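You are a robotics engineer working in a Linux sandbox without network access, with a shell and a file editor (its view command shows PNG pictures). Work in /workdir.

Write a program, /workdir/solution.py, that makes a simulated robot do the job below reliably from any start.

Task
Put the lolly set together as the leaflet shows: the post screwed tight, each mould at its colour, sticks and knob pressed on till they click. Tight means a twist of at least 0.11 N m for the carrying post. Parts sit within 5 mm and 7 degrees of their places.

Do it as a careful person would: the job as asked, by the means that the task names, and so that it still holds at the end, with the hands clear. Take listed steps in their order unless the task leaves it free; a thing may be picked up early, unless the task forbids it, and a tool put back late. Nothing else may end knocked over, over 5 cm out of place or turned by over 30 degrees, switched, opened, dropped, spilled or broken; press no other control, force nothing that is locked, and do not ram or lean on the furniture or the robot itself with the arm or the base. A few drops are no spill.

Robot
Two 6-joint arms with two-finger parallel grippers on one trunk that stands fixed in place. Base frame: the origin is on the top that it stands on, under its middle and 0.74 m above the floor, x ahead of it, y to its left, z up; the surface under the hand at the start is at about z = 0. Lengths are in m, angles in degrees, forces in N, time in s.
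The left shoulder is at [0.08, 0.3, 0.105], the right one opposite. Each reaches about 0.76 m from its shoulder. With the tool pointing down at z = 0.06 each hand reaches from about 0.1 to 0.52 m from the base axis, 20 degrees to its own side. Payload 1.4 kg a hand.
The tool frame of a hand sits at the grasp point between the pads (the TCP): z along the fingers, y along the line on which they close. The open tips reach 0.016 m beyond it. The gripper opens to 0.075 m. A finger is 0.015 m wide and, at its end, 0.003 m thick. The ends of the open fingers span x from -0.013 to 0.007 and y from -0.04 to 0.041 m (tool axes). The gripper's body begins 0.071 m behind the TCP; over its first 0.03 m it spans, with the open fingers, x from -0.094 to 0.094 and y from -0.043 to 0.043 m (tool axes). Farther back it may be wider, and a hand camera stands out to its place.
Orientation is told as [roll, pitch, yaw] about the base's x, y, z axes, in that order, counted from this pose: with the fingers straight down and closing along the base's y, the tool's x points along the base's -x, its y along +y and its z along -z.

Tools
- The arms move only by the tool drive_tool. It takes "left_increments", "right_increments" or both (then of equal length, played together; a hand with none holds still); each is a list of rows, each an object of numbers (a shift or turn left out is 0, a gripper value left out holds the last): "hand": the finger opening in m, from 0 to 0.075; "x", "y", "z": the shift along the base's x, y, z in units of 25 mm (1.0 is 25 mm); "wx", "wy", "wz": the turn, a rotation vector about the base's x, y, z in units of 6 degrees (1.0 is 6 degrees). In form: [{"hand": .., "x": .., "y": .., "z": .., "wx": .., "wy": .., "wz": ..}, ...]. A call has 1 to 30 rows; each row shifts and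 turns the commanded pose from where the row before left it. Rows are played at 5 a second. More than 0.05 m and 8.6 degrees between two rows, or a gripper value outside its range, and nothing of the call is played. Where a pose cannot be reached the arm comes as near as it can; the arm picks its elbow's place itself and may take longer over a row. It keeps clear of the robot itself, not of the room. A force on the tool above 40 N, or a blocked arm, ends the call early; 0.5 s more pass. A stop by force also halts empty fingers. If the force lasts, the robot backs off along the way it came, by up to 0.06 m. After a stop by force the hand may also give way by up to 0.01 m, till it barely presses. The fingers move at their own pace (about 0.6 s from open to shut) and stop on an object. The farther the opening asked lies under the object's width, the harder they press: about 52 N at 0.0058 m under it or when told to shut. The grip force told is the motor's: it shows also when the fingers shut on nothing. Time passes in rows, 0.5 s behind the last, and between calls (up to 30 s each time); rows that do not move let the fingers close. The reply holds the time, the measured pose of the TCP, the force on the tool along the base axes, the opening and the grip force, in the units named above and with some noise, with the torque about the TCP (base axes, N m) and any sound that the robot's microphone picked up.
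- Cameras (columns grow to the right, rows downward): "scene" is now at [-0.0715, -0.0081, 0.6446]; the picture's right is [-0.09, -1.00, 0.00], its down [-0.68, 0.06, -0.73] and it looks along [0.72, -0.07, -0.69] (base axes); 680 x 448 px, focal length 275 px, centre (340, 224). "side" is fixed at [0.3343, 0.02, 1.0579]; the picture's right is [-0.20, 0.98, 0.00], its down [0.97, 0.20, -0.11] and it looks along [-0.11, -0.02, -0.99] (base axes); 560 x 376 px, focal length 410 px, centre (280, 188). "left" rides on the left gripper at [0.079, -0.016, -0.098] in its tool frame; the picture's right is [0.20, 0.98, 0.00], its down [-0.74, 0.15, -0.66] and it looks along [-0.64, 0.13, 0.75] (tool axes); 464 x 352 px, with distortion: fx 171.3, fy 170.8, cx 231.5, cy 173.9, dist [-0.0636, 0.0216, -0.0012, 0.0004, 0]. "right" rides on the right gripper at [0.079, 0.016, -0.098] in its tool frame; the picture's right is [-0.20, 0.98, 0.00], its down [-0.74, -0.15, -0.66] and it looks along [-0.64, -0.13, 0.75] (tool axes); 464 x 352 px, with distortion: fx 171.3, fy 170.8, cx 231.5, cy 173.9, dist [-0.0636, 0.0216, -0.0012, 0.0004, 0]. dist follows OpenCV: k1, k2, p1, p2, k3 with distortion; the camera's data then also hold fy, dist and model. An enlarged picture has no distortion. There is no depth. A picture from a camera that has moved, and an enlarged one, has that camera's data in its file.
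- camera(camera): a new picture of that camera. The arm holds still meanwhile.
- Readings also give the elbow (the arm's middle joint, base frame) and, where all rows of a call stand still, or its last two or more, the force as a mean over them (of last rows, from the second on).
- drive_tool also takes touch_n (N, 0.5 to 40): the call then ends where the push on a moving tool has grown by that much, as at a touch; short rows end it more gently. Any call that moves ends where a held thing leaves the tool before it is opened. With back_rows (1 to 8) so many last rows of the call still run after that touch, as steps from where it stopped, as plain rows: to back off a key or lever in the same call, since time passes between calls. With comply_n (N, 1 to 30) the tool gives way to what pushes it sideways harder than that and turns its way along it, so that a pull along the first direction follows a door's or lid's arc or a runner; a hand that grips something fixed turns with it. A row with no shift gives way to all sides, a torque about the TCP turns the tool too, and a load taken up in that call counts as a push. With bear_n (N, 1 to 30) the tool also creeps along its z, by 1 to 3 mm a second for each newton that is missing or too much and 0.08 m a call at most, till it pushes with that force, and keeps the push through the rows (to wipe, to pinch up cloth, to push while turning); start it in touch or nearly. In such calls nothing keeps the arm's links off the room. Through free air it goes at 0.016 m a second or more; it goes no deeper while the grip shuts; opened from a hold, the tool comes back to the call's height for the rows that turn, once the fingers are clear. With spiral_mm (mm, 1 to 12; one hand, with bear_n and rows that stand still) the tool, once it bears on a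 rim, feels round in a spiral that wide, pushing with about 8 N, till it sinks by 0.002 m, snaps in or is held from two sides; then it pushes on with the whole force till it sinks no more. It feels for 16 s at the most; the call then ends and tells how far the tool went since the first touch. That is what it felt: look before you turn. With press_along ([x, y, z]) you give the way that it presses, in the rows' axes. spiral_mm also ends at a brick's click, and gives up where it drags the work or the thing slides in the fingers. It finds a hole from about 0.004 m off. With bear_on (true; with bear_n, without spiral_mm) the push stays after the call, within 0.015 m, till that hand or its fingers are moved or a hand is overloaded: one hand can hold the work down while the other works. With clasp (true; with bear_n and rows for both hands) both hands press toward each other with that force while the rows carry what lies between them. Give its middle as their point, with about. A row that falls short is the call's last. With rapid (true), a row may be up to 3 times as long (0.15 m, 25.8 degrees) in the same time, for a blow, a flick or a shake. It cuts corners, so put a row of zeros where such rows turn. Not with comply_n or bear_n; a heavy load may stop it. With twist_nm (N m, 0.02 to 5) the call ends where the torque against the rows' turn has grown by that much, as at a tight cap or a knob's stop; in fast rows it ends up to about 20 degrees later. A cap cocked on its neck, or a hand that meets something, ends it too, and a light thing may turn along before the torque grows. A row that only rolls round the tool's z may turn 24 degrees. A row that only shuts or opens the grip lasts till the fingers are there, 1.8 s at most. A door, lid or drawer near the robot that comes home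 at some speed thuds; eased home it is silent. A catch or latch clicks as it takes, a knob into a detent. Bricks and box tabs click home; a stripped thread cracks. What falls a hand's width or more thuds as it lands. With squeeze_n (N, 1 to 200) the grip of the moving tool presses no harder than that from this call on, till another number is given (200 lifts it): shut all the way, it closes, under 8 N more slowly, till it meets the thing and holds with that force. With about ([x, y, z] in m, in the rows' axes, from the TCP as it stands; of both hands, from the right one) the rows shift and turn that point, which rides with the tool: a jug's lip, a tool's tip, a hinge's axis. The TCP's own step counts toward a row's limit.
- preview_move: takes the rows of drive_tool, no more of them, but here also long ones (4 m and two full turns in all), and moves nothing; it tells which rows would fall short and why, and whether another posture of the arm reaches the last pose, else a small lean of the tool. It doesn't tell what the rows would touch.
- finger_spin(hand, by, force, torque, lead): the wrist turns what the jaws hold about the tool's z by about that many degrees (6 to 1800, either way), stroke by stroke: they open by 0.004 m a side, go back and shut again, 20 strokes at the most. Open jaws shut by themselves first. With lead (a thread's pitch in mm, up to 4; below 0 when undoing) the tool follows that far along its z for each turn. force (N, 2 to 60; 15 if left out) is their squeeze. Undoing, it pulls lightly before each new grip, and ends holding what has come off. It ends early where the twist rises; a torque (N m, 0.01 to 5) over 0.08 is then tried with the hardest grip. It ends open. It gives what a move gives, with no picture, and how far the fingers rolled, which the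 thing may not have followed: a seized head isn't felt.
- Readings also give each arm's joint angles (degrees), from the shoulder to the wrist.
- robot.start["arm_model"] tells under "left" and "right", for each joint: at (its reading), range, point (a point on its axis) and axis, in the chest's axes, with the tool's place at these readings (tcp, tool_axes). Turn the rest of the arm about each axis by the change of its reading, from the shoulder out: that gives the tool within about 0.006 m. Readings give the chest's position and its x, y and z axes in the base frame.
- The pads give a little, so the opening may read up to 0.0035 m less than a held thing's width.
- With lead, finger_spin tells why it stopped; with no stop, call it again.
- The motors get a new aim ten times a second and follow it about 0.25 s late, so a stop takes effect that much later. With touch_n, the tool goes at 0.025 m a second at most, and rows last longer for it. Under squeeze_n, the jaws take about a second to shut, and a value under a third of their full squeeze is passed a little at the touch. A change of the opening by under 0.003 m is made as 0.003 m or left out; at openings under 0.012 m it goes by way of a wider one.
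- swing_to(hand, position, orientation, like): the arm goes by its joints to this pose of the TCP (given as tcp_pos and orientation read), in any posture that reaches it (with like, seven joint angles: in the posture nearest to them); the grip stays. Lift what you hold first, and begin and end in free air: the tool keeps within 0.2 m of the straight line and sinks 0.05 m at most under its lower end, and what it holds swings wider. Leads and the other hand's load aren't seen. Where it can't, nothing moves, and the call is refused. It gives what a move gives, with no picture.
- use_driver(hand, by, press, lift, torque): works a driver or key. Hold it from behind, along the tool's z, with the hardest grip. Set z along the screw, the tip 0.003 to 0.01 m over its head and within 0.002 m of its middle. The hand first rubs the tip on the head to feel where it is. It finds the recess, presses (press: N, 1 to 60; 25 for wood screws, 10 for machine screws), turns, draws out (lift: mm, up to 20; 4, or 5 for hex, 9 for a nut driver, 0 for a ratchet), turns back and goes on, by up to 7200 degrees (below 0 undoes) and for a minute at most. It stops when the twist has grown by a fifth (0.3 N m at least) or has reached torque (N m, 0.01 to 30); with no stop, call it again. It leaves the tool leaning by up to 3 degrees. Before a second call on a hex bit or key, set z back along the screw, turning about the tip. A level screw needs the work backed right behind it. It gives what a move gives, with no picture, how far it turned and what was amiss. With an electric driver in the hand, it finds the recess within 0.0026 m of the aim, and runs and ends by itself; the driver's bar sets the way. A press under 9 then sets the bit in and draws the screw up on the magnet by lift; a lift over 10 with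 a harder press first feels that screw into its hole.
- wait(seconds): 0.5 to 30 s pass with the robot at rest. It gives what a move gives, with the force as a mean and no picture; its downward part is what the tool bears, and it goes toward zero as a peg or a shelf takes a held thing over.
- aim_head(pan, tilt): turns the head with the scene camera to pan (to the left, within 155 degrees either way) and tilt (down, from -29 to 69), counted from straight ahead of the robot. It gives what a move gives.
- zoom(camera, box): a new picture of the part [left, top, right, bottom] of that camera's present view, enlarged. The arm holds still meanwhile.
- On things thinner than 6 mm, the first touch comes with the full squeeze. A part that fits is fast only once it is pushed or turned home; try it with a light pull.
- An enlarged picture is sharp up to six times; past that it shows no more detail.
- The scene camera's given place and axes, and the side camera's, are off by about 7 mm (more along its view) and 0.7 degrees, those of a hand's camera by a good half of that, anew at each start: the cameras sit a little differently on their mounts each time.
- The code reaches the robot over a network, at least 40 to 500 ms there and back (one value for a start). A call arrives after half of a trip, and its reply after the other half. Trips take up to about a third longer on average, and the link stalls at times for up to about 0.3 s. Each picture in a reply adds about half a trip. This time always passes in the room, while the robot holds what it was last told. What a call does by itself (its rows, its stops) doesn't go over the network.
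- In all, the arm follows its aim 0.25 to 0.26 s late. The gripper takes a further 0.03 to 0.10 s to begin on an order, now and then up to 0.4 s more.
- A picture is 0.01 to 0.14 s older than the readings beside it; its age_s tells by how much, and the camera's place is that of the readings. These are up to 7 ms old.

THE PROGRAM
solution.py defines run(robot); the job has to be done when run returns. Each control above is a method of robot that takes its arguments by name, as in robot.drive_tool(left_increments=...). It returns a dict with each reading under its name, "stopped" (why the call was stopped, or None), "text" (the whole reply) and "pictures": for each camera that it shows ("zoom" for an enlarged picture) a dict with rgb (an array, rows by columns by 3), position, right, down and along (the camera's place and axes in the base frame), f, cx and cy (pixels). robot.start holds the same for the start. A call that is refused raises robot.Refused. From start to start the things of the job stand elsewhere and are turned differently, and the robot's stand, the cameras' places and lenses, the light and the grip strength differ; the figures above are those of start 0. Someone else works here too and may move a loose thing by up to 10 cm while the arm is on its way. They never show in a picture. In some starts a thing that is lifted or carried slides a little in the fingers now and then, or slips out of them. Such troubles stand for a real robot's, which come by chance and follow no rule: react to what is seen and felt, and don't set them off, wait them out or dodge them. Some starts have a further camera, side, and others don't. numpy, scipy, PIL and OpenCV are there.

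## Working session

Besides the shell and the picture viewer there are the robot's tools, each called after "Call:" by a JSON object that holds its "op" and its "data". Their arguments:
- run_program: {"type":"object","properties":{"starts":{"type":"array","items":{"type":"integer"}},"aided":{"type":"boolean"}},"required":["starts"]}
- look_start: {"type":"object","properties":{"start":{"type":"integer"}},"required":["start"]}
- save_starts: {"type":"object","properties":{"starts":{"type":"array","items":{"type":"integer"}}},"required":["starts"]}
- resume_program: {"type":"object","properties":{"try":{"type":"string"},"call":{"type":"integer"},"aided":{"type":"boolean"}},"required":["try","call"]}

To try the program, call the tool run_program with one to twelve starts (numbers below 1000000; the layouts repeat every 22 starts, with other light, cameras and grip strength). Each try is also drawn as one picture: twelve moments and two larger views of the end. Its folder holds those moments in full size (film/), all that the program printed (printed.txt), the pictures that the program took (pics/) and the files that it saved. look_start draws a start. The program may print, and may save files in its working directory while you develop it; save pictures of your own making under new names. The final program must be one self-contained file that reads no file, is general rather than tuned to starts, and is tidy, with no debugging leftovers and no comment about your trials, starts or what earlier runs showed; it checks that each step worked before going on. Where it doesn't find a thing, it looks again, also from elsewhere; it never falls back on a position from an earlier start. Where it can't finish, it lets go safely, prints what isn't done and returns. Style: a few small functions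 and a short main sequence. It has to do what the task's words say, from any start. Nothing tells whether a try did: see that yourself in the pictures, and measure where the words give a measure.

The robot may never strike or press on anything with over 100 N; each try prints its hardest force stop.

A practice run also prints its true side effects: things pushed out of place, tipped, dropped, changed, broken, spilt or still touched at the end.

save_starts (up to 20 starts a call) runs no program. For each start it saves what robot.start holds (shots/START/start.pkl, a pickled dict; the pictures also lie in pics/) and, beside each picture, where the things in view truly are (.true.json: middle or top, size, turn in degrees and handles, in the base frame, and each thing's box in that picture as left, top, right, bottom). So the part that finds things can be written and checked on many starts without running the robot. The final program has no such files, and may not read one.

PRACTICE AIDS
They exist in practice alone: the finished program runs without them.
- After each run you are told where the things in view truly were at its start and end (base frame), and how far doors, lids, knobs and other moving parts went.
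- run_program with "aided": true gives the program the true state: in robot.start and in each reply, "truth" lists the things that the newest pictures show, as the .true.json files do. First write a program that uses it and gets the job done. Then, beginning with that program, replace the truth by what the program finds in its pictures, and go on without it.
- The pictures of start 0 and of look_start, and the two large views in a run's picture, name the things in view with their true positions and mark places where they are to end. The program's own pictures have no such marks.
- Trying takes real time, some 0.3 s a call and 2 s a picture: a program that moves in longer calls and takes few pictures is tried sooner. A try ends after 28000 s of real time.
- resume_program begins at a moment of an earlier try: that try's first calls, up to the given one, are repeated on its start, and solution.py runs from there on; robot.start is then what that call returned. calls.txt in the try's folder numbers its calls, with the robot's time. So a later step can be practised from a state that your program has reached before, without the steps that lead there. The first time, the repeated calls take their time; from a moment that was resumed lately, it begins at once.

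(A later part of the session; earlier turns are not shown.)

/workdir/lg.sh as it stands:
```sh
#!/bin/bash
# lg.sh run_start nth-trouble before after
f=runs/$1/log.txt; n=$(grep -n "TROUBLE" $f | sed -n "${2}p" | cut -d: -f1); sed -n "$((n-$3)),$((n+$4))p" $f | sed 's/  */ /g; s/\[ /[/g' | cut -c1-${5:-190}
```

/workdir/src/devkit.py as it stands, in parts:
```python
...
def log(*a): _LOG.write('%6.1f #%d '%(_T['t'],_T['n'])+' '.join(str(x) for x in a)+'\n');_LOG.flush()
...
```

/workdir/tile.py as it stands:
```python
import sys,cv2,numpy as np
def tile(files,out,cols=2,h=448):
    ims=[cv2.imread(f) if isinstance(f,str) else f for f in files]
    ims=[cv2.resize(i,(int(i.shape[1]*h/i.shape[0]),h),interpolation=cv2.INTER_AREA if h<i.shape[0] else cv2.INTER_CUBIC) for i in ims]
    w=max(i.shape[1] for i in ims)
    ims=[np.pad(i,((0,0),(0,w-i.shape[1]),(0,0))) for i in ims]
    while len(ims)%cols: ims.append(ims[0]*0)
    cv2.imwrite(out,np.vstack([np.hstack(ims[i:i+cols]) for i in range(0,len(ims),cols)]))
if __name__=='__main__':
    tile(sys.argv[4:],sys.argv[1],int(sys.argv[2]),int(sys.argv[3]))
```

View /tmp/t.png

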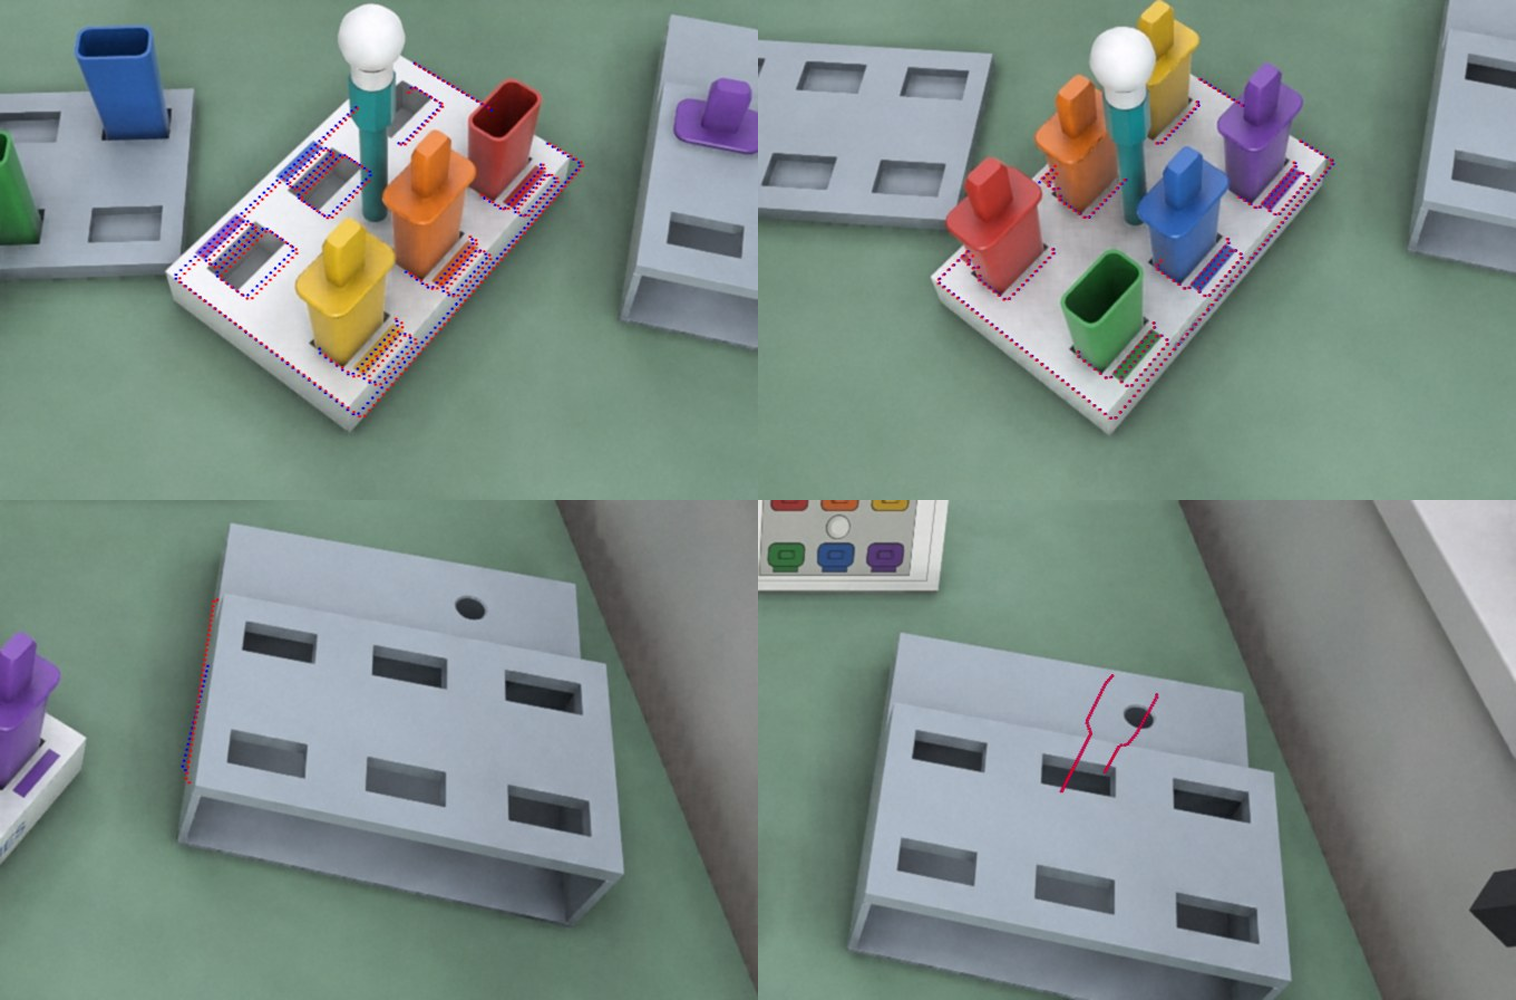

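```bash
cd /workdir && cat > ins1.py <<'E'
import re,sys,glob
for d in sys.argv[1:]:
    L=open(d+'/log.txt').read().split('\n')
    for i,l in enumerate(L):
        if '> INSERT' in l:
            name=l.split('INSERT')[1].strip();blk=[]
            for m in L[i+1:i+40]:
                blk.append(m)
                if '< lower' in m or 'TROUBLE' in m: break
            fits=[m for m in blk if ' fit ' in m];sl=[m for m in blk if 'slid' in m]
            def tr(m):
                r=re.search(r'vs truth \[(.*?)\|',m);return [float(x) for x in r.group(1).split()] if r else [0,0,0]
            if len(fits)<2 or not sl: print(d[-7:],name,'-',blk[-1][-60:]);continue
            a,b=tr(fits[0]),tr(fits[1]);sh=[re.search(r'share (\S+)',f).group(1) for f in fits]
            tk=[m for m in L[:i] if '> TAKE' in m][-1].split('TAKE')[1].split()[-3:-1]
            last=re.search(r'\[(.*?)\]',sl[-1]).group(1)
            print(d[-7:],'%-20s'%name,*tk,*sh,'rel [%.1f %.1f %.1f]'%tuple(x-y for x,y in zip(a,b)),'end [%s]'%last,blk[-1].split()[-2])
E
python3 ins1.py runs/020_start{0,2,3,4,5,7,10,12} | cut -c1-150
```

```text
_start0 right:post           tilt40 w24 0.91 0.99 rel [1.0 1.7 -0.7] end [-0.1 0.3 3.2 | 0.4 -0.3 0.2] 0.0032
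_start0 left:knob            tilt55 w34 0.90 0.74 rel [1.4 -0.4 0.5] end [0.8 0.7 1.1 | -0.3 -0.3 0.0] 0.0011
_start0 left:knob            tilt55 w34 0.88 0.79 rel [1.4 -1.0 0.4] end [0.6 -0.5 0.9 | -0.2 -0.2 -0.2] 0.0009
_start2 right:post           tilt40 w24 0.90 1.00 rel [0.6 -0.5 -0.5] end [-0.1 0.5 2.7 | 0.1 -0.0 0.2] 0.0027
_start2 right:knob           tilt45 w34 0.95 0.88 rel [-1.2 -0.2 0.1] end [0.2 1.2 9.0 | 1.4 -1.2 0.0] 0.0090
_start2 right:knob           tilt45 w34 0.95 0.87 rel [-0.2 -0.7 0.3] end [0.7 1.4 9.2 | 1.1 -1.1 0.2] 0.0092
_start2 right:knob           tilt45 w34 0.96 0.84 rel [-0.7 0.0 0.5] end [0.3 0.3 8.4 | 1.0 -0.8 0.0] 0.0084
_start2 right:knob           tilt45 w34 0.96 0.84 rel [-0.9 -0.9 0.6] end [1.1 0.4 8.8 | 1.2 -1.0 -0.1] 0.0088
_start2 right:knob           tilt45 w34 0.93 0.91 rel [-0.8 -0.6 1.0] end [0.2 -0.9 1.5 | -0.0 -0.0 -0.1] 0.0015
_start2 left:yellow mould    tilt20 w27 0.83 0.97 rel [-2.5 0.0 0.9] end [1.7 0.4 26.1 | -1.3 -2.5 -0.1] 0.0261
_start2 left:yellow mould    tilt20 w27 0.81 0.98 rel [-2.2 0.2 0.5] end [0.3 0.8 26.0 | -1.4 -2.3 -0.2] 0.0260
_start3 right:post           tilt30 w24 0.96 0.99 rel [-1.6 -0.1 -0.1] end [-0.5 0.1 11.4 | 1.0 -1.2 -0.0] 0.0114
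_start3 right:post           tilt30 w24 0.95 0.99 rel [-1.4 -0.2 0.2] end [0.8 1.0 3.4 | 0.1 -0.4 0.2] 0.0034
_start3 right:knob           tilt30 w34 0.96 0.90 rel [0.0 1.0 -0.7] end [-0.1 0.2 0.7 | -0.1 -0.2 -0.1] 0.0007
_start3 left:yellow mould    tilt35 w46 0.70 0.97 rel [1.4 -1.1 -0.4] end [-0.7 0.9 -0.3 | 0.1 0.2 -0.1] -0.0003
_start3 left:orange mould    tilt45 w46 0.69 0.91 rel [0.7 0.6 0.5] end [-0.3 0.5 0.3 | 0.3 0.2 0.0] 0.0003
_start3 left:red mould       tilt30 w46 0.74 0.99 rel [0.9 0.8 -1.1] end [-0.4 0.9 0.4 | 0.0 0.1 -0.2] 0.0004
_start3 right:yellow stick   tilt20 w24 0.90 0.99 rel [0.4 0.7 0.4] end [1.3 1.2 1.0 | 0.1 -0.1 -0.1] 0.0010
_start3 right:orange stick   tilt45 w24 0.78 1.00 rel [-0.2 -0.7 0.0] end [3.9 4.5 1.3 | 0.5 -0.7 -0.3] 0.0013
_start4 right:post           tilt25 w24 0.87 0.99 rel [1.8 2.2 -2.5] end [-0.1 1.1 1.6 | 0.3 -0.2 -0.0] 0.0016
_start4 right:knob           tilt30 w34 0.96 0.97 rel [0.5 -0.1 0.1] end [-0.1 0.1 1.1 | -0.0 -0.2 -0.1] 0.0011
_start4 left:yellow mould    tilt35 w46 0.76 0.96 rel [0.9 -0.8 -0.2] end [-1.1 -0.7 -0.4 | -0.0 0.1 -0.1] -0.0004
_start4 left:orange mould    tilt45 w46 0.69 0.90 rel [1.1 -0.4 0.2] end [-1.0 -0.1 0.1 | -0.1 -0.1 -0.2] 0.0001
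_start4 left:red mould       tilt20 w27 0.86 0.99 rel [0.9 -0.8 -0.7] end [-0.3 0.5 -0.5 | 0.4 0.0 0.2] -0.0005
_start4 right:yellow stick   tilt20 w24 0.84 1.00 rel [0.6 -0.1 0.6] end [-0.4 1.4 -0.4 | 0.2 0.1 -0.0] -0.0004
_start4 right:orange stick   tilt45 w24 0.95 0.95 rel [0.8 0.7 0.1] end [4.0 4.0 -1.7 | 0.4 -0.4 -0.0] -0.0017
_start4 right:red stick      tilt20 w24 0.84 0.95 rel [-0.1 0.4 0.2] end [1.3 1.3 -0.8 | 0.1 0.0 0.1] -0.0008
_start4 left:purple mould    tilt30 w46 0.75 0.99 rel [0.6 -0.6 0.5] end [-0.3 -0.5 -0.1 | -0.1 0.1 -0.2] -0.0001
_start4 left:blue mould      tilt50 w46 0.90 0.98 rel [0.7 -0.7 0.1] end [-1.0 -0.1 0.5 | 0.0 -0.0 -0.1] 0.0005
_start4 left:green mould     tilt30 w46 0.67 0.94 rel [0.9 -1.5 0.0] end [-0.0 -0.1 0.0 | -0.1 0.0 -0.1] 0.0000
_start4 right:purple stick   tilt20 w24 0.86 0.96 rel [1.3 0.2 0.1] end [0.7 1.1 -0.5 | -0.0 -0.1 0.1] -0.0005
_start4 right:blue stick     tilt45 w24 0.92 1.00 rel [1.0 -0.6 0.7] end [2.6 3.8 -1.2 | 0.7 -0.3 -0.1] -0.0012
_start5 right:post           tilt20 w24 0.90 0.99 rel [-0.8 -0.6 0.2] end [-0.0 0.2 3.8 | 0.2 -0.3 0.2] 0.0038
_start5 right:knob           tilt25 w34 0.95 0.83 rel [0.2 0.8 -0.4] end [-0.2 0.4 0.8 | 0.2 -0.0 0.1] 0.0008
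_start5 left:yellow mould    tilt35 w46 0.61 0.96 rel [-0.5 0.7 3.4] end [4.4 -6.7 30.4 | -3.7 -2.4 -0.1] 0.0304
_start5 left:yellow mould    tilt35 w46 0.62 0.95 rel [-0.6 1.5 3.4] end [1.2 -3.9 29.8 | -3.0 -1.6 0.1] 0.0298
_start5 left:yellow mould    tilt35 w46 0.62 0.95 rel [-0.7 1.5 3.3] end [1.2 -3.5 29.9 | -2.7 -1.5 0.4] 0.0299
_start5 left:yellow mould    tilt35 w46 0.61 0.95 rel [0.2 2.0 2.6] end [2.6 -3.5 30.0 | -3.2 -1.9 0.2] 0.0300
_start5 left:yellow mould    tilt35 w46 0.62 0.95 rel [-0.7 2.6 2.7] end [1.2 -2.9 29.8 | -3.0 -1.5 0.2] 0.0298
_start5 left:yellow mould    tilt35 w46 0.62 0.95 rel [-0.5 2.0 3.0] end [2.2 -2.6 29.7 | -3.1 -1.4 0.3] 0.0297
_start5 left:yellow mould    tilt35 w46 0.64 0.95 rel [0.0 1.3 2.1] end [4.5 -6.6 29.9 | -3.6 -2.4 -0.0] 0.0299
_start7 right:post           tilt35 w24 0.90 0.99 rel [0.0 -0.1 -0.2] end [0.8 -0.0 3.1 | 0.2 -0.2 -0.0] 0.0031
_start7 right:knob           tilt30 w34 0.93 0.91 rel [0.6 0.3 -0.1] end [0.3 -0.3 0.8 | -0.1 -0.0 -0.3] 0.0008
_start7 left:yellow mould    tilt35 w46 0.79 0.94 rel [-1.3 0.2 0.0] end [0.4 0.8 -0.4 | 0.1 0.1 -0.0] -0.0004
_start7 left:orange mould    tilt50 w46 0.88 0.87 rel [-0.8 -0.3 0.8] end [0.3 0.3 0.8 | 0.2 -0.1 -0.2] 0.0008
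_start7 left:red mould       tilt35 w46 0.74 0.99 rel [0.6 -1.8 0.2] end [0.3 -0.1 0.1 | 0.1 -0.1 0.0] 0.0001
_start7 right:yellow stick   tilt20 w24 0.85 0.97 rel [0.3 0.0 0.2] end [0.1 1.5 -0.7 | 0.2 -0.1 0.0] -0.0007
_start7 right:orange stick   tilt45 w24 0.95 0.97 rel [0.3 -0.3 0.9] end [2.8 5.3 -0.7 | 0.7 -0.4 -0.3] -0.0007
_start7 right:red stick      tilt20 w24 0.89 0.97 rel [0.4 0.5 -0.6] end [1.0 1.7 -1.4 | 0.0 -0.0 0.2] -0.0014
_start7 left:purple mould    tilt35 w46 0.77 0.96 rel [1.2 -2.0 -0.2] end [0.4 -0.4 0.4 | 0.0 -0.3 -0.1] 0.0004
_start7 left:blue mould      tilt50 w46 0.91 0.98 rel [-0.8 0.1 0.0] end [-0.2 0.4 0.4 | 0.0 -0.2 0.1] 0.0004
_start7 left:green mould     tilt35 w46 0.66 0.92 rel [-0.3 0.1 0.4] end [0.2 0.0 0.4 | 0.1 -0.0 -0.1] 0.0004
_start7 right:purple stick   tilt20 w24 0.93 0.97 rel [0.9 1.3 0.0] end [1.0 0.9 0.4 | 0.1 -0.1 -0.0] 0.0004
_start7 right:blue stick     tilt45 w24 0.88 0.99 rel [-0.2 -0.2 0.6] end [2.3 4.0 -0.9 | 0.8 -0.2 -0.3] -0.0009
_start7 right:green stick    tilt20 w24 0.90 0.79 rel [1.0 0.8 -0.4] end [0.2 1.6 1.9 | 0.6 -0.2 0.0] 0.0019
start10 right:post           tilt30 w24 0.94 0.99 rel [1.3 1.1 -2.3] end [-1.3 -1.1 0.1 | 0.0 0.3 -0.4] 0.0001
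start10 right:knob           tilt35 w34 0.99 0.96 rel [0.2 -0.4 -0.3] end [-1.2 -0.5 0.8 | 0.1 0.2 0.1] 0.0008
start10 left:yellow mould    tilt5 w46 0.73 1.00 rel [0.4 -0.8 0.1] end [-0.1 0.5 -0.0 | -0.1 0.0 -0.1] -0.0000
start10 right:orange mould   tilt50 w46 0.86 0.87 rel [0.1 -0.5 0.5] end [-1.6 0.4 -0.0 | 0.1 -0.0 0.1] -0.0000
start10 left:red mould       tilt20 w27 0.73 0.99 rel [-0.9 0.1 -0.8] end [-1.1 1.2 -0.8 | 0.3 0.4 0.0] -0.0008
start10 right:yellow stick   tilt20 w24 0.80 1.00 rel [-0.5 -0.7 0.6] end [-0.6 -1.0 11.2 | 1.1 -0.3 -0.0] 0.0112
start12 right:post           tilt50 w24 0.98 1.00 rel [-1.2 -0.8 0.2] end [-0.5 -0.1 2.7 | 0.2 -0.3 0.1] 0.0027
start12 left:knob            tilt50 w34 0.84 0.88 rel [0.9 -0.7 -0.4] end [1.1 0.9 0.4 | -0.2 0.0 0.1] 0.0004
```

```bash
cd /workdir && f=runs/020_start3/log.txt; n=$(grep -n "INSERT right:orange stick" $f | cut -d: -f1); sed -n "$((n-14)),$((n+34))p" $f | sed 's/  */ /g; s/\[ /[/g' | cut -c1-200
```

```text
sed: invalid option -- '1'
Usage: sed [OPTION]... {script-only-if-no-other-script} [input-file]...

  -n, --quiet, --silent
                 suppress automatic printing of pattern space
      --debug
                 annotate program execution
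  -e script, --expression=script
                 add the script to the commands to be executed
  -f script-file, --file=script-file
                 add the contents of script-file to the commands to be executed
  --follow-symlinks
                 follow symlinks when processing in place
  -i[SUFFIX], --in-place[=SUFFIX]
                 edit files in place (makes backup if SUFFIX supplied)
  -l N, --line-length=N
                 specify the desired line-wrap length for the 'l' command
  --posix
                 disable all GNU extensions.
  -E, -r, --regexp-extended
                 use extended regular expressions in the script
                 (for portability use POSIX -E).
  -s, --separate
                 consider files as separate rather than as a single,
                 continuous long stream.
      --sandbox
                 operate in sandbox mode (disable e/r/w commands).
  -u, --unbuffered
                 load minimal amounts of data from the input files and flush
                 the output buffers more often
  -z, --null-data
                 separate lines by NUL characters
      --help     display this help and exit
      --version  output version information and exit

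If no -e, --expression, -f, or --file option is given, then the first
non-option argument is taken as the sed script to interpret.  All
remaining arguments are names of input files; if no input files are
specified, then the standard input is read.

GNU sed home page: <https://www.gnu.org/software/sed/>.
General help using GNU software: <https://www.gnu.org/gethelp/>.
```

```bash
cd /workdir && f=runs/020_start3/log.txt; n=$(grep -n "INSERT.*orange stick" $f | cut -d: -f1); sed -n "$((n-3)),$((n+34))p" $f | sed 's/  */ /g; s/\[ /[/g' | cut -c1-200; f=runs/020_start7/log.txt; n=$(grep -n "INSERT.*orange stick" $f | cut -d: -f1); sed -n "$((n)),$((n+22))p" $f | sed 's/  */ /g; s/\[ /[/g' | cut -c1-200
```

```text
1217.7 #573 slid r z162 [-1.4 0.6 -1.1 | 0.1 0.2 0.2] F[-0.7 -0.3 -0.7] M[0.01 -0.02 0.01] dq[0. 0.17 -0.24 -0.15 0.15 0.09] w22.3 push 0
1220.5 #575 fit hand1 orange stick pic 75 share 0.80 n 150/187 moved [-1.1 -0.9 -0.7 | -0.5 -0.2 -0.0] vs truth [-24.4 -1.2 0.0 | -0.2 0.3 -1.0]
1220.5 #575 > DELIVER right:orange stick
1220.5 #576 > INSERT right:orange stick
1220.5 #576 route r 4 0.2s [59. -10. 108. 41. -11. -4.]
1232.8 #582 fit hand1 orange stick pic 76 share 0.78 n 148/189 moved [-0.7 -0.6 -0.4 | 0.1 0.4 0.0] vs truth [-19.9 1.6 -0.1 | 0.3 -0.5 179.7]
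1232.8 #583 fit hand1 orange mould pic 77 share 1.00 n 133/133 moved [1.0 0.3 -0.0 | 0.5 0.1 0.4] vs truth [-19.7 2.3 -0.1 | 0.1 -0.8 179.1]
1232.8 #583 > LOWER right:orange stick (194.4 24.9 93.9 y161.1 t0.5) 0.0070
1235.3 #584 slid r z192 [-0.6 0.7 1.4 | 0.2 -0.2 0.0] F[-0.8 -1.2 -1.3] M[0.04 -0.02 0.02] dq[-0.2 0.08 0.15 0.02 -0.17 -0.11] w22.3 push 0
1239.8 #585 slid r z134 [1.3 3.3 12.5 | 2.0 -1.2 0.1] F[0.3 -0.6 4.9] M[-0.18 0.05 -0.04] dq[-0.08 1.17 0.63 0.53 -0.01 0.03] w22.3 push 0
1254.2 #590 slid r z121 [2.8 5.6 5.7 | 1.2 -0.7 -0.0] F[-0.1 -0.6 6.1] M[0. -0.07 0.02] dq[-0.1 -0.2 0.68 0.97 -0.11 -0.13] w22.3 push 0
1256.4 #591 slid r z120 [3.1 5.0 4.9 | 1.1 -0.9 -0.5] F[-0.2 -0.1 6. ] M[-0.01 -0.04 -0.05] dq[-0.23 -0.09 0.41 1.2 -0.63 -0.37] w22.3 push 0
1258.6 #592 slid r z120 [3.9 4.5 1.3 | 0.5 -0.7 -0.3] F[0.6 1.1 7.8] M[0.06 -0.13 -0.03] dq[-0.08 -0.1 1.2 2.87 -0.2 -0.13] w22.3 push 2
1258.6 #592 < lower 0.0013 50.6s
1258.6 #592 > PRESS_HOME right:orange stick
1261.0 #593 REPLY drive_tool None {'heard': 'snap'}
1261.0 #593 slid r z121 [0.0 0.8 -3.5 | -0.3 0.2 -0.2] F[-0.5 0.5 9.5] M[-0.13 -0.12 -0.01] dq[-0.14 0.44 0.99 3.42 0.29 -0.39] w22.3 push 4
1263.1 #594 slid r z117 [-0.6 1.5 1.1 | 0.2 0.2 0.0] F[-0.4 -0.2 8. ] M[-0.1 -0.06 0. ] dq[-0.14 -0.11 0.27 -0.03 0.07 -0.26] w22.3 push 0
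1263.1 #594 < press_home True 9.6s
1263.1 #594 > LET_GO right:orange stick
1270.6 #597 slid r z191 [-13.2 -20.7 -32.2 | -7.1 4.6 -0.5] F[0. 0. 0.8] M[-0.04 -0.03 0.03] dq[-0.15 -1.14 -2.26 -5.04 -0.19 -0.6 ] w39.3 push 0
1276.2 #600 fit hand1 orange stick pic 78 share 0.85 n 114/134 moved [0.3 1.9 1.4 | -1.5 0.3 -0.6] vs truth [-19.8 1.9 0.7 | 0.2 0.9 178.9]
1276.2 #600 > FETCH red stick
1276.2 #600 > BEST_STATION [red stick]
1276.2 #600 > TAKE red stick right tilt85 w24 cost7.7
1276.2 #600 route r 3 0.1s [-54. 12. 114. 72. -18. 50.]
1290.6 #602 REPLY drive_tool stopped in row 30 (right hand): the force on the tool passed its limit at 46 N (the readings are from after the stop); the commanded pose is now the measured one {}
1290.6 #602 TROUBLE in take the right arm was held up: stopped in row 30 (right hand): the force on the tool passed its limit at 46 N (the readings are from after the stop); the commanded pose is now 
1290.6 #602 > GET_BEARINGS 
1290.6 #602 > FREE_HAND left:None
1290.6 #602 > FREE_HAND right:None
1295.8 #604 slid r z214 [-4.1 -3.1 -11.6 | -3.1 2.7 0.1] F[0.8 0. -0.2] M[-0.03 0.03 -0.01] dq[-0.66 0.29 -1.02 0.99 -4.11 -0.93] w39.3 push 0
1295.8 #604 route r 1 0.0s [-35. -45. 125. 40. 0. 0.]
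1300.2 #607 fit locate 1.7s stand pic 79 share 1.00 n 397/398 moved [0.1 -0.0 0.0 | 0.0 0.0 0.0] vs truth [-19.2 1.4 0.0 | 0.0 -0.0 -0.4]
1300.2 #609 seated 7 fast 7 errors
1300.2 #609 > FETCH red stick
1300.2 #609 > BEST_STATION [red stick]
1300.2 #609 > TAKE red stick right tilt85 w24 cost7.6
1205.8 #548 > INSERT right:orange stick
1205.8 #548 route r 4 0.2s [58. -14. 111. 41. 6. 8.]
1222.0 #555 fit hand1 orange stick pic 74 share 0.95 n 175/185 moved [-0.6 -0.7 0.7 | 0.1 0.3 -0.0] vs truth [2.2 2.9 0.8 | -0.6 0.1 -179.0]
1222.0 #556 fit hand1 orange mould pic 75 share 0.97 n 140/145 moved [1.2 1.2 0.1 | 0.4 -0.2 0.0] vs truth [1.9 3.2 -0.1 | 0.2 0.7 -178.9]
1222.0 #556 > LOWER right:orange stick (250.8 -16.1 93.9 y136.1 t0.4) 0.0070
1225.0 #557 slid r z190 [0.2 0.5 1.8 | 0.3 -0.3 0.0] F[-0.3 -0.1 -0.7] M[-0.02 0.02 -0.01] dq[-0.06 0.15 0.09 0.16 -0.09 0.07] w22.2 push 0
1229.4 #558 slid r z132 [1.7 2.3 13.0 | 1.6 -1.3 -0.1] F[-0.9 -1.2 3.9] M[-0.13 0.1 -0.01] dq[-0.16 1.16 0.95 -0.03 -0.42 0.08] w22.2 push 0
1244.4 #563 slid r z119 [3.1 5.5 4.5 | 1.5 -0.8 -0.3] F[0.4 0. 5.8] M[-0.01 -0.01 0. ] dq[-0.07 -0.14 0.25 1.5 -0.22 -0.35] w22.2 push 0
1246.6 #564 slid r z118 [3.3 5.8 4.0 | 1.3 -0.8 -0.4] F[0.5 1.2 6.7] M[-0.01 -0.03 -0.02] dq[-0.15 -0.33 0.34 1.47 -0.39 -0.35] w22.2 push 0
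1248.9 #565 REPLY drive_tool None {'heard': 'snap'}
1248.9 #565 slid r z118 [2.8 5.3 -0.7 | 0.7 -0.4 -0.3] F[0.3 0.5 7.8] M[0.06 -0.07 -0.01] dq[-0.16 -0.26 0.75 3.55 -0.47 -0.39] w22.2 push 2
1248.9 #565 < lower -0.0007 52.9s
1248.9 #565 > PRESS_HOME right:orange stick
1251.4 #566 slid r z117 [0.5 1.0 0.0 | 0.1 -0.1 0.0] F[-1.9 -1.2 5.1] M[-0.07 -0.03 0.03] dq[-0.03 -0.19 0.09 0.2 -0.04 -0.01] w22.2 push 0
1251.4 #566 < press_home True 4.9s
1251.4 #566 > LET_GO right:orange stick
1259.2 #569 slid r z189 [-14.0 -18.3 -31.5 | -6.4 4.6 0.0] F[-0.5 -0.9 -0.4] M[0.02 0.01 0. ] dq[-0.23 -1.02 -2.46 -4.5 0.44 -0.62] w39.4 push 0
1265.0 #572 fit hand1 orange stick pic 76 share 0.85 n 114/134 moved [1.6 0.9 0.8 | -1.7 0.9 -0.4] vs truth [1.9 3.6 -0.4 | -0.5 -0.7 -178.7]
1265.0 #572 > FETCH red stick
1265.0 #572 > BEST_STATION [red stick]
1265.0 #572 > TAKE red stick right tilt20 w24 cost1.2
1265.0 #572 route r 3 0.2s [-11. -22. 113. 70. -4. -5.]
1279.5 #578 fit hand1 red stick pic 77 share 0.99 n 121/122 moved [0.0 -0.7 0.2 | -0.1 0.1 -0.5] vs truth [7.4 2.1 0.2 | 0.1 0.6 1.7]
```

```bash
cd /workdir && ./lg.sh 020_start10 1 22 12 170; echo; ./lg.sh 020_start2 2 9 0 170
```

```text
1060.1 #475 > BEST_STATION [yellow stick orange stick red stick]
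1060.1 #475 > TAKE yellow stick right tilt20 w24 cost1.2
1063.3 #476 route l 3 0.2s [35. -45. 125. 40. 0. 0.]
1073.0 #479 route r 1 0.0s [26. -16. 109. 67. 9. 28.]
1080.1 #482 fit hand1 yellow stick pic 56 share 0.99 n 87/88 moved [-0.4 -1.1 -0.3 | -0.2 0.1 -0.4] vs truth [-6.5 9.0 -0.1 | 0.0 0.7 -0.1]
1082.8 #483 slid r z162 [-0.7 -0.2 -0.7 | -0.0 0.0 0.0] F[-0.8 -1.3 -0.4] M[0. -0.05 -0.01] dq[-0.05 0.16 -0.27 0.07 -0.02 -0.02] w39.7 push 0
1088.0 #484 slid r z90 [-0.9 -0.0 0.3 | 0.1 0.1 0.0] F[-0.3 0.1 0.1] M[-0.01 -0.03 0.03] dq[-0.01 0.13 0. -0.21 0.12 0.01] w39.7 push 0
1088.0 #485 fit hand5 yellow stick pic 57 share 0.75 n 62/83 moved [0.4 0.5 0.1 | 0.0 -0.0 -0.0] vs truth [-6.1 9.5 -0.1 | 0.1 0.6 -0.2]
1098.4 #488 slid r z161 [-0.9 -0.3 -2.3 | -0.1 0.3 0.1] F[-1. 0.8 0.4] M[-0.05 -0.03 -0.04] dq[0.03 0.02 -0.5 0.18 0.1 0.06] w22.2 push 0
1101.3 #490 fit hand1 yellow stick pic 58 share 0.91 n 135/149 moved [0.5 0.1 0.5 | -0.1 -0.3 -0.0] vs truth [-5.8 8.8 0.7 | -0.1 0.3 0.1]
1101.3 #490 > DELIVER right:yellow stick
1101.3 #491 > INSERT right:yellow stick
1101.3 #491 route r 2 0.0s [71. 9. 78. 69. 2. 9.]
1110.0 #495 fit hand1 yellow stick pic 59 share 0.80 n 120/150 moved [-0.1 0.2 -0.0 | -0.7 0.5 -0.0] vs truth [-6.6 10.4 0.7 | 1.3 1.8 179.8]
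1110.0 #496 fit hand1 yellow mould pic 60 share 1.00 n 143/143 moved [-0.2 2.5 0.1 | 0.8 -0.4 -0.1] vs truth [-6.1 11.1 0.1 | 0.8 -0.4 -0.1]
1110.0 #496 > LOWER right:yellow stick (181.6 36.5 94.1 y150.9 t0.9) 0.0070
1113.2 #497 slid r z191 [0.6 1.2 -1.1 | 0.1 -0.1 -0.1] F[0.9 2.2 1.6] M[0.05 -0.02 -0.02] dq[-0.01 -0.16 -0.07 0.32 -0.1 -0.06] w22.2 push 0
1117.8 #498 slid r z133 [0.7 -0.0 0.1 | 0.3 -0.1 -0.0] F[-0.3 -0.8 -1.4] M[0. 0. 0.04] dq[0.11 0.21 -0.28 0.35 0.01 0.07] w22.2 push 0
1127.2 #501 slid r z120 [-0.5 -1.0 12.0 | 1.1 -0.2 0.2] F[-0.4 -1.5 5.5] M[-0.18 0.03 0.01] dq[0.07 1.26 1.14 -1.26 0.2 0.19] w22.2 push 0
1129.5 #502 slid r z119 [0.1 -1.2 12.6 | 1.1 -0.4 -0.1] F[-1. -0.9 6.2] M[-0.17 0.03 -0.04] dq[0.09 1.34 1.17 -1.3 -0.04 -0.06] w22.2 push 0
1131.9 #503 slid r z119 [-0.6 -1.0 11.2 | 1.1 -0.3 -0.0] F[0.1 -0.4 7.3] M[-0.18 0.06 -0.05] dq[0.03 1.91 1.52 -0.15 0.1 -0.05] w22.2 push 2
1131.9 #503 < lower 0.0112 41.9s
1131.9 #503 TROUBLE in insert the yellow stick does not go into its seat
1131.9 #503 > GET_BEARINGS 
1131.9 #503 > FREE_HAND left:None
1131.9 #503 > FREE_HAND right:yellow stick
1138.5 #505 slid r z206 [0.1 -1.2 -2.1 | -0.3 0.3 0.0] F[-0.3 -1.2 -1.5] M[-0.01 0.01 0.01] dq[0.18 0.04 -0.47 0.06 0.26 0.13] w22.2 push 0
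1138.5 #505 route r 3 0.1s [-35. -45. 125. 40. 0. 0.]
1147.4 #510 fit locate 3.2s stand pic 61 share 1.00 n 404/406 moved [0.0 -0.0 0.0 | 0.0 0.0 -0.0] vs truth [-5.6 10.1 0.0 | 0.0 0.0 -0.2]
1147.4 #511 fit still=False yellow mould pic 62 share 0.00 n 0/149 moved [0.0 0.0 0.0 | 0.0 0.0 0.0] vs truth [-140.9 464.3 -66.0 | 0.0 0.0 61.8]
1147.4 #512 fit still=False yellow mould pic 63 share 0.00 n 0/149 moved [0.0 0.0 0.0 | 0.0 0.0 0.0] vs truth [-140.9 464.3 -66.0 | 0.0 0.0 61.8]
1147.4 #513 fit locate 2.7s yellow mould pic 64 share 0.54 n 68/125 moved [-1.9 4.8 -1.8 | 6.0 1.9 -0.6] vs truth [89.2 -102.2 -106.1 | 55.1 81.3 -49.1]
1147.4 #513 seated 4 fast 4 errors [-0.2 0.43 0.33 2.38 -0.15 2.47 0.05 0.03 0.31 -1.07 2.04 -3.58 0.6 -0.44 -0.02 -0.01 6.6 9.75 -2.36 0.08 -1.16] [0.42 0.13 0.43 3.6 0.
1147.4 #513 > SET_DOWN right:yellow stick
1147.4 #513 > BEST_WAYSTATION yellow stick [right tilt20 w24 cost0.0]

 656.9 #321 fit hand1 knob pic 33 share 0.95 n 78/82 moved [-0.3 -0.6 -0.1 | 0.8 -0.8 -0.0] vs truth [2.0 9.6 0.1 | 0.8 -0.6 -16.4]
 656.9 #322 fit hand1 post pic 34 share 0.88 n 105/119 moved [1.5 0.2 0.0 | -0.0 0.0 1.5] vs truth [3.2 9.8 -0.0 | 0.0 -0.0 86.3]
 656.9 #322 > LOWER right:knob (315.2 -39.3 158.6 y-2.7 t0.0) 0.0110
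 659.6 #323 slid r z220 [-0.7 -0.2 -1.3 | -0.3 0.2 0.0] F[0.4 -0.1 0.4] M[-0.02 0. -0.03] dq[-0.09 -0.07 -0.08 -0.16 -0.07 -0.03] w32.6 push 0
 662.5 #324 slid r z203 [0.1 0.9 0.0 | 0.1 0.1 0.1] F[1.3 1.8 1.5] M[-0.04 0.04 0.01] dq[-0.01 -0.14 0.12 0.03 0.18 -0.01] w32.6 push 0
 674.8 #328 slid r z190 [0.9 0.7 4.5 | 0.8 -0.7 0.1] F[-0.9 -1.1 1. ] M[-0.03 0.02 -0.01] dq[0.1 0.47 0.14 0.41 0.18 0.11] w32.6 push 0
 677.2 #329 slid r z185 [0.7 1.2 9.6 | 1.5 -1.2 0.0] F[-0.7 -1.3 3.2] M[-0.06 0.1 0.01] dq[0.05 1.05 0.35 0.54 0.14 -0.08] w32.6 push 0
 679.5 #330 slid r z185 [0.2 1.2 9.0 | 1.4 -1.2 0.0] F[-0.5 -1. 5.4] M[-0.08 0.09 0.01] dq[-0.08 1.68 1.01 2.62 0.05 -0.15] w32.6 push 2
 679.5 #330 < lower 0.0090 30.2s
 679.5 #330 TROUBLE in insert the knob does not go into its seat
```

```bash
cd /workdir && cat > fstat.py <<'E'
import re,glob,numpy as np
F=[]
for f in glob.glob('runs/020*/log.txt'):
    L=open(f).read().split('\n')
    for a,b in zip(L,L[1:]):
        if ('> LOWER' in a or ('fit hand' in a)) and 'slid' in b:
            F.append([float(x) for x in re.search(r'F\[(.*?)\]',b).group(1).split()])
F=np.array(F);n=np.linalg.norm(F,axis=1);print(len(F),np.percentile(n,[50,90,97,99,100]),np.percentile(F[:,2],[0,1,10,50,90,99,100]))
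E
python3 fstat.py; grep -h -B3 -A1 "blocked" runs/020_start12/log.txt | sed 's/  */ /g' | cut -c1-260 | head; cat src/kin.py | sed -n 1,135p
```

```text
202 [1.58113883 3.46365414 5.20130796 5.79538368 6.80441033] [-6.6   -5.495 -2.3   -0.6    0.79   1.799  2.   ]
 694.2 #322 slid l z185 [-0.4 0.4 -1.4 | 0.2 0.3 -0.0] F[-0.4 0.3 6.7] M[ 0. -0.05 0. ] dq[-0.04 2.41 2.53 6.79 -0.78 -0.02] w32.2 push 8
 696.6 #323 slid l z185 [-1.2 1.2 -3.2 | 0.6 0.6 0.1] F[ 0.4 0. 10.9] M[ 0.03 0.02 -0.02] dq[ 0.01 3.6 3.73 9.98 -0.94 0.01] w32.2 push 12
 699.0 #324 slid l z185 [-1.6 2.0 -4.6 | 0.7 0.7 0.3] F[ 0.2 -1.3 15.2] M[ 0.03 -0.01 0.02] dq[ 0.04 5.04 4.47 13.79 -1.09 0.16] w32.2 push 16
 701.8 #325 REPLY drive_tool stopped in row 8 (left hand): the arm was blocked; the commanded pose is now the measured one {'heard': 'snap'}
 701.8 #325 TROUBLE in press_home the left arm was held up: stopped in row 8 (left hand): the arm was blocked; the commanded pose is now the measured one
 701.8 #325 > GET_BEARINGS 
import collections
import functools
import itertools

import cv2
import numpy as np
from scipy.optimize import least_squares
from scipy.sparse import coo_matrix
from scipy.sparse.csgraph import dijkstra
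from scipy.spatial import ConvexHull, cKDTree
from scipy.spatial.distance import cdist
from scipy.spatial.transform import Rotation

# ---------------------------------------------------------------- geometry

UP = np.array([0.0, 0.0, 1.0])


def unit(v):
    v = np.asarray(v, float)
    return v / np.maximum(np.linalg.norm(v, axis=-1, keepdims=True), 1e-12)


def rot(vector):
    """Rotation matrix of a rotation vector in radians."""
    return cv2.Rodrigues(np.asarray(vector, float))[0]


def rotvec(t):
    return Rotation.from_matrix(t[:3, :3]).as_rotvec()


def pose(position=(0, 0, 0), rotation=None):
    t = np.eye(4)
    t[:3, 3] = position
    if rotation is not None:
        t[:3, :3] = rotation[:3, :3]
    return t


def shift(x=0.0, y=0.0, z=0.0):
    return pose((x, y, z))


def raised(t, height):
    return shift(z=height) @ t


def turn(axis, degrees):
    i = "xyz".index(axis)
    j, k = (i + 1) % 3, (i + 2) % 3
    t, a = np.eye(4), np.radians(degrees)
    t[j, j] = t[k, k] = np.cos(a)
    t[k, j], t[j, k] = np.sin(a), -np.sin(a)
    return t


def inv(t):
    return pose(-t[:3, :3].T @ t[:3, 3], t[:3, :3].T)


def apply(t, points):
    return np.asarray(points, float) @ t[:3, :3].T + t[:3, 3]


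def step_between(a, b):
    """Shift (m) and turn (rad), along the base's axes, that take pose a to pose b."""
    return np.r_[b[:3, 3] - a[:3, 3], rotvec(b[:3, :3] @ a[:3, :3].T)]


def stepped(a, step):
    return pose(a[:3, 3] + step[:3], rot(step[3:]) @ a[:3, :3])


def yaw_of(t):
    return np.degrees(np.arctan2(t[1, 0], t[0, 0]))


def tilt_of(t):
    return np.degrees(np.arccos(np.clip(t[2, 2], -1, 1)))


def wrap(degrees, period=360):
    return (degrees + period / 2) % period - period / 2


DOWN = turn("y", 180)

# ---------------------------------------------------------------- arm model

UPPER_ARM, FOREARM, WRIST_DROP = 0.264, (0.245, 0.06), 0.074
SHOULDER = shift(0.02, 0, 0.105)
FLANGE = shift(-0.044, 0, -0.1663) @ DOWN
JOINT_RANGE = np.array([[-148, 148], [-88, 118], [2, 175], [-88, 88], [-88, 88], [-118, 118]], float)


def link_frames(base, q):
    """Frames of shoulder, elbow, wrist, wrist centre and tool at the joint angles q (degrees)."""
    shoulder = base @ turn("z", q[0]) @ SHOULDER @ turn("y", q[1])
    elbow = shoulder @ shift(z=UPPER_ARM) @ turn("y", q[2] - 90)
    wrist = elbow @ shift(FOREARM[0], 0, FOREARM[1]) @ turn("y", q[3] - 90)
    centre = wrist @ shift(z=-WRIST_DROP) @ turn("x", -q[4])
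    return shoulder, elbow, wrist, centre, centre @ turn("z", -q[5]) @ FLANGE


def forward(base, q):
    return link_frames(base, q)[-1]


def inverse(base, tool):
    """Joint angles for a pose of the tool; None where it lies beyond the arm's length."""
    centre = inv(base) @ tool @ inv(FLANGE)
    yaw = np.degrees(np.arctan2(centre[1, 3], centre[0, 3]))
    m = inv(SHOULDER) @ turn("z", -yaw) @ centre
    pitch = np.arctan2(m[0, 2], m[2, 2])
    x, z = m[0, 3] + WRIST_DROP * np.sin(pitch), m[2, 3] + WRIST_DROP * np.cos(pitch)
    fore = np.hypot(*FOREARM)
    c = (x * x + z * z - UPPER_ARM ** 2 - fore ** 2) / (2 * UPPER_ARM * fore)
    if abs(c) >= 1:
        return None
    bend = np.arccos(c)
    lean = np.arctan2(x, z) - np.arctan2(fore * np.sin(bend), UPPER_ARM + fore * c)
    elbow = bend + np.arctan2(FOREARM[1], FOREARM[0])
    angles = [lean, elbow, pitch + np.pi - lean - elbow, np.arcsin(m[1, 2]), -np.arctan2(m[1, 0], m[1, 1])]
    return np.r_[yaw, wrap(np.degrees(angles))]


def margin(q):
    """Degrees that the joints keep from their ends."""
    return -90.0 if q is None else np.minimum(q - JOINT_RANGE[:, 0], JOINT_RANGE[:, 1] - q).min()


def read_pose(reply, side):
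    r = Rotation.from_euler("xyz", reply[side + "_orientation"], degrees=True).as_matrix()
    return pose(reply[side + "_tcp_pos"], r @ DOWN[:3, :3])
```

```bash
cd /workdir && ls runs/020_start10/d0[56]* | tr '\n' ' '; sed -n "$(grep -n TROUBLE runs/020_start10/log.txt | head -1 | cut -d: -f1),+40p" runs/020_start10/log.txt | tail -27 | sed 's/  */ /g' | cut -c1-170; python3 tile.py /tmp/t.png 3 400 runs/020_start10/d059* runs/020_start10/d060* runs/020_start10/d063* runs/020_start10/d064* runs/020_start10/d065* runs/020_start10/d066*
```

```text
runs/020_start10/d050_hand1_red_mould.jpg runs/020_start10/d051_hand1_red_mould.jpg runs/020_start10/d052_hand1_red_mould.jpg runs/020_start10/d053_hand14_red_mould.jpg runs/020_start10/d054_hand1_stand.jpg runs/020_start10/d055_hand1_red_mould.jpg runs/020_start10/d056_hand1_yellow_stick.jpg runs/020_start10/d057_hand5_yellow_stick.jpg runs/020_start10/d058_hand1_yellow_stick.jpg runs/020_start10/d059_hand1_yellow_stick.jpg runs/020_start10/d060_hand1_yellow_mould.jpg runs/020_start10/d061_locate_3.2s_stand.jpg runs/020_start10/d062_still=False_yellow_mould.jpg runs/020_start10/d063_still=False_yellow_mould.jpg runs/020_start10/d064_locate_2.7s_yellow_mould.jpg runs/020_start10/d065_hand1_yellow_stick.jpg runs/020_start10/d066_hand1_tall_rack.jpg runs/020_start10/d067_hand1_yellow_stick.jpg runs/020_start10/d068_locate_2.2s_stand.jpg runs/020_start10/d069_still=False_yellow_mould.jpg 1147.4 #513 route r 2 0.1s [ 25. -17. 109. 66. 9. 28.]
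1163.9 #517 fit hand1 yellow stick pic 65 share 0.91 n 137/151 moved [-1.2 0.3 -0.3 | 0.3 1.1 -0.1] vs truth [-5.3 9.0 0.3 | 0.7 1.6 -0.1]
1163.9 #518 fit hand1 tall rack pic 66 share 0.97 n 141/145 moved [-0.6 0.1 0.2 | -0.1 -0.1 0.1] vs truth [-3.9 8.9 0.1 | 0.1 0.4 -0.1]
1163.9 #518 > LOWER right:yellow stick (278.3 -199.8 64.7 y-95.1 t0.4) 0.0070
1166.9 #519 slid r z162 [0.1 -0.5 -0.8 | -0.1 -0.1 -0.2] F[ 0. -0.3 -0.1] M[ 0.02 -0.06 0.02] dq[-0.01 0.09 -0.26 0.19 -0.2 -0.15] w22.2 push 0
1171.4 #520 slid r z104 [-0.2 -1.1 0.5 | -0.1 0.2 -0.0] F[-0.9 0.4 0.1] M[-0.04 0.01 0.02] dq[ 0.28 -0.06 0.17 -0.29 0.13 0.25] w22.2 push 0
1177.9 #522 slid r z91 [0.1 -0.4 1.6 | 0.0 0.1 -0.1] F[0.3 0.3 1.6] M[-0.03 0.01 -0.01] dq[ 0.14 -0.03 0.41 -0.45 0.07 0.05] w22.2 push 0
1180.3 #523 slid r z90 [-0.1 -0.5 0.5 | -0.1 0.1 -0.4] F[-0.7 -0.1 0.2] M[-0.02 0.03 0.02] dq[ 0.03 -0.08 0.18 -0.29 -0.16 -0.34] w22.2 push 0
1182.6 #524 slid r z90 [-0.8 -0.0 -0.9 | -0.2 0.3 -0.1] F[ 0.4 -0.9 1.5] M[-0.02 -0.01 0. ] dq[-0.12 0.21 0.56 0.63 -0.22 -0.27] w22.2 push 2
1182.6 #524 < lower -0.0009 30.1s
1182.6 #524 > LET_GO right:yellow stick
1190.5 #527 slid r z161 [-0.6 -0.5 -2.0 | -0.1 0.1 -0.0] F[-0.7 -1.1 -1.6] M[-0.01 -0.04 0.02] dq[ 0.01 0.12 -0.53 0.27 -0.03 -0.02] w39.1 push 0
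1193.4 #529 fit hand1 yellow stick pic 67 share 1.00 n 89/89 moved [0.0 -0.8 0.4 | 0.1 -0.0 -0.1] vs truth [-5.7 9.3 -0.3 | 0.0 0.7 0.6]
1193.4 #529 > FETCH yellow mould
1193.4 #529 > BEST_STATION [yellow mould]
1193.4 #529 > BEST_WAYSTATION yellow mould [right tilt100 w42 cost6.2]
1193.4 #529 < best_waystation [(178.1 -182.0 10.0 y-120.0 t87.8) right tilt100 w42 cost7.3] 1.5s
1193.4 #529 > TAKE yellow mould right tilt100 w42 cost7.3
1193.4 #529 route r 2 0.1s [-37. 37. 69. 65. 2. 29.]
1211.0 #531 REPLY drive_tool stopped in row 12 (right hand): the force on the tool passed its limit at 42 N (the readings are from after the stop); the commanded pose is 
1211.0 #531 TROUBLE in take the right arm was held up: stopped in row 12 (right hand): the force on the tool passed its limit at 42 N (the readings are from after the sto
1211.0 #531 > GET_BEARINGS 
1211.0 #531 > FREE_HAND left:None
1211.0 #531 > FREE_HAND right:None
1212.3 #532 route r 1 0.0s [-35. -45. 125. 40. 0. 0.]
1216.9 #535 fit locate 2.2s stand pic 68 share 1.00 n 419/421 moved [0.0 -0.0 0.0 | 0.0 0.0 -0.0] vs truth [-5.6 10.1 0.0 | 0.0 0.0 -0.2]
1216.9 #537 fit still=False yellow mould pic 69 share 0.00 n 0/133 moved [0.0 0.0 0.0 | 0.0 0.0 0.0] vs truth [93.2 -92.2 -34.1 | 55.1 81.3 -49.1]
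```

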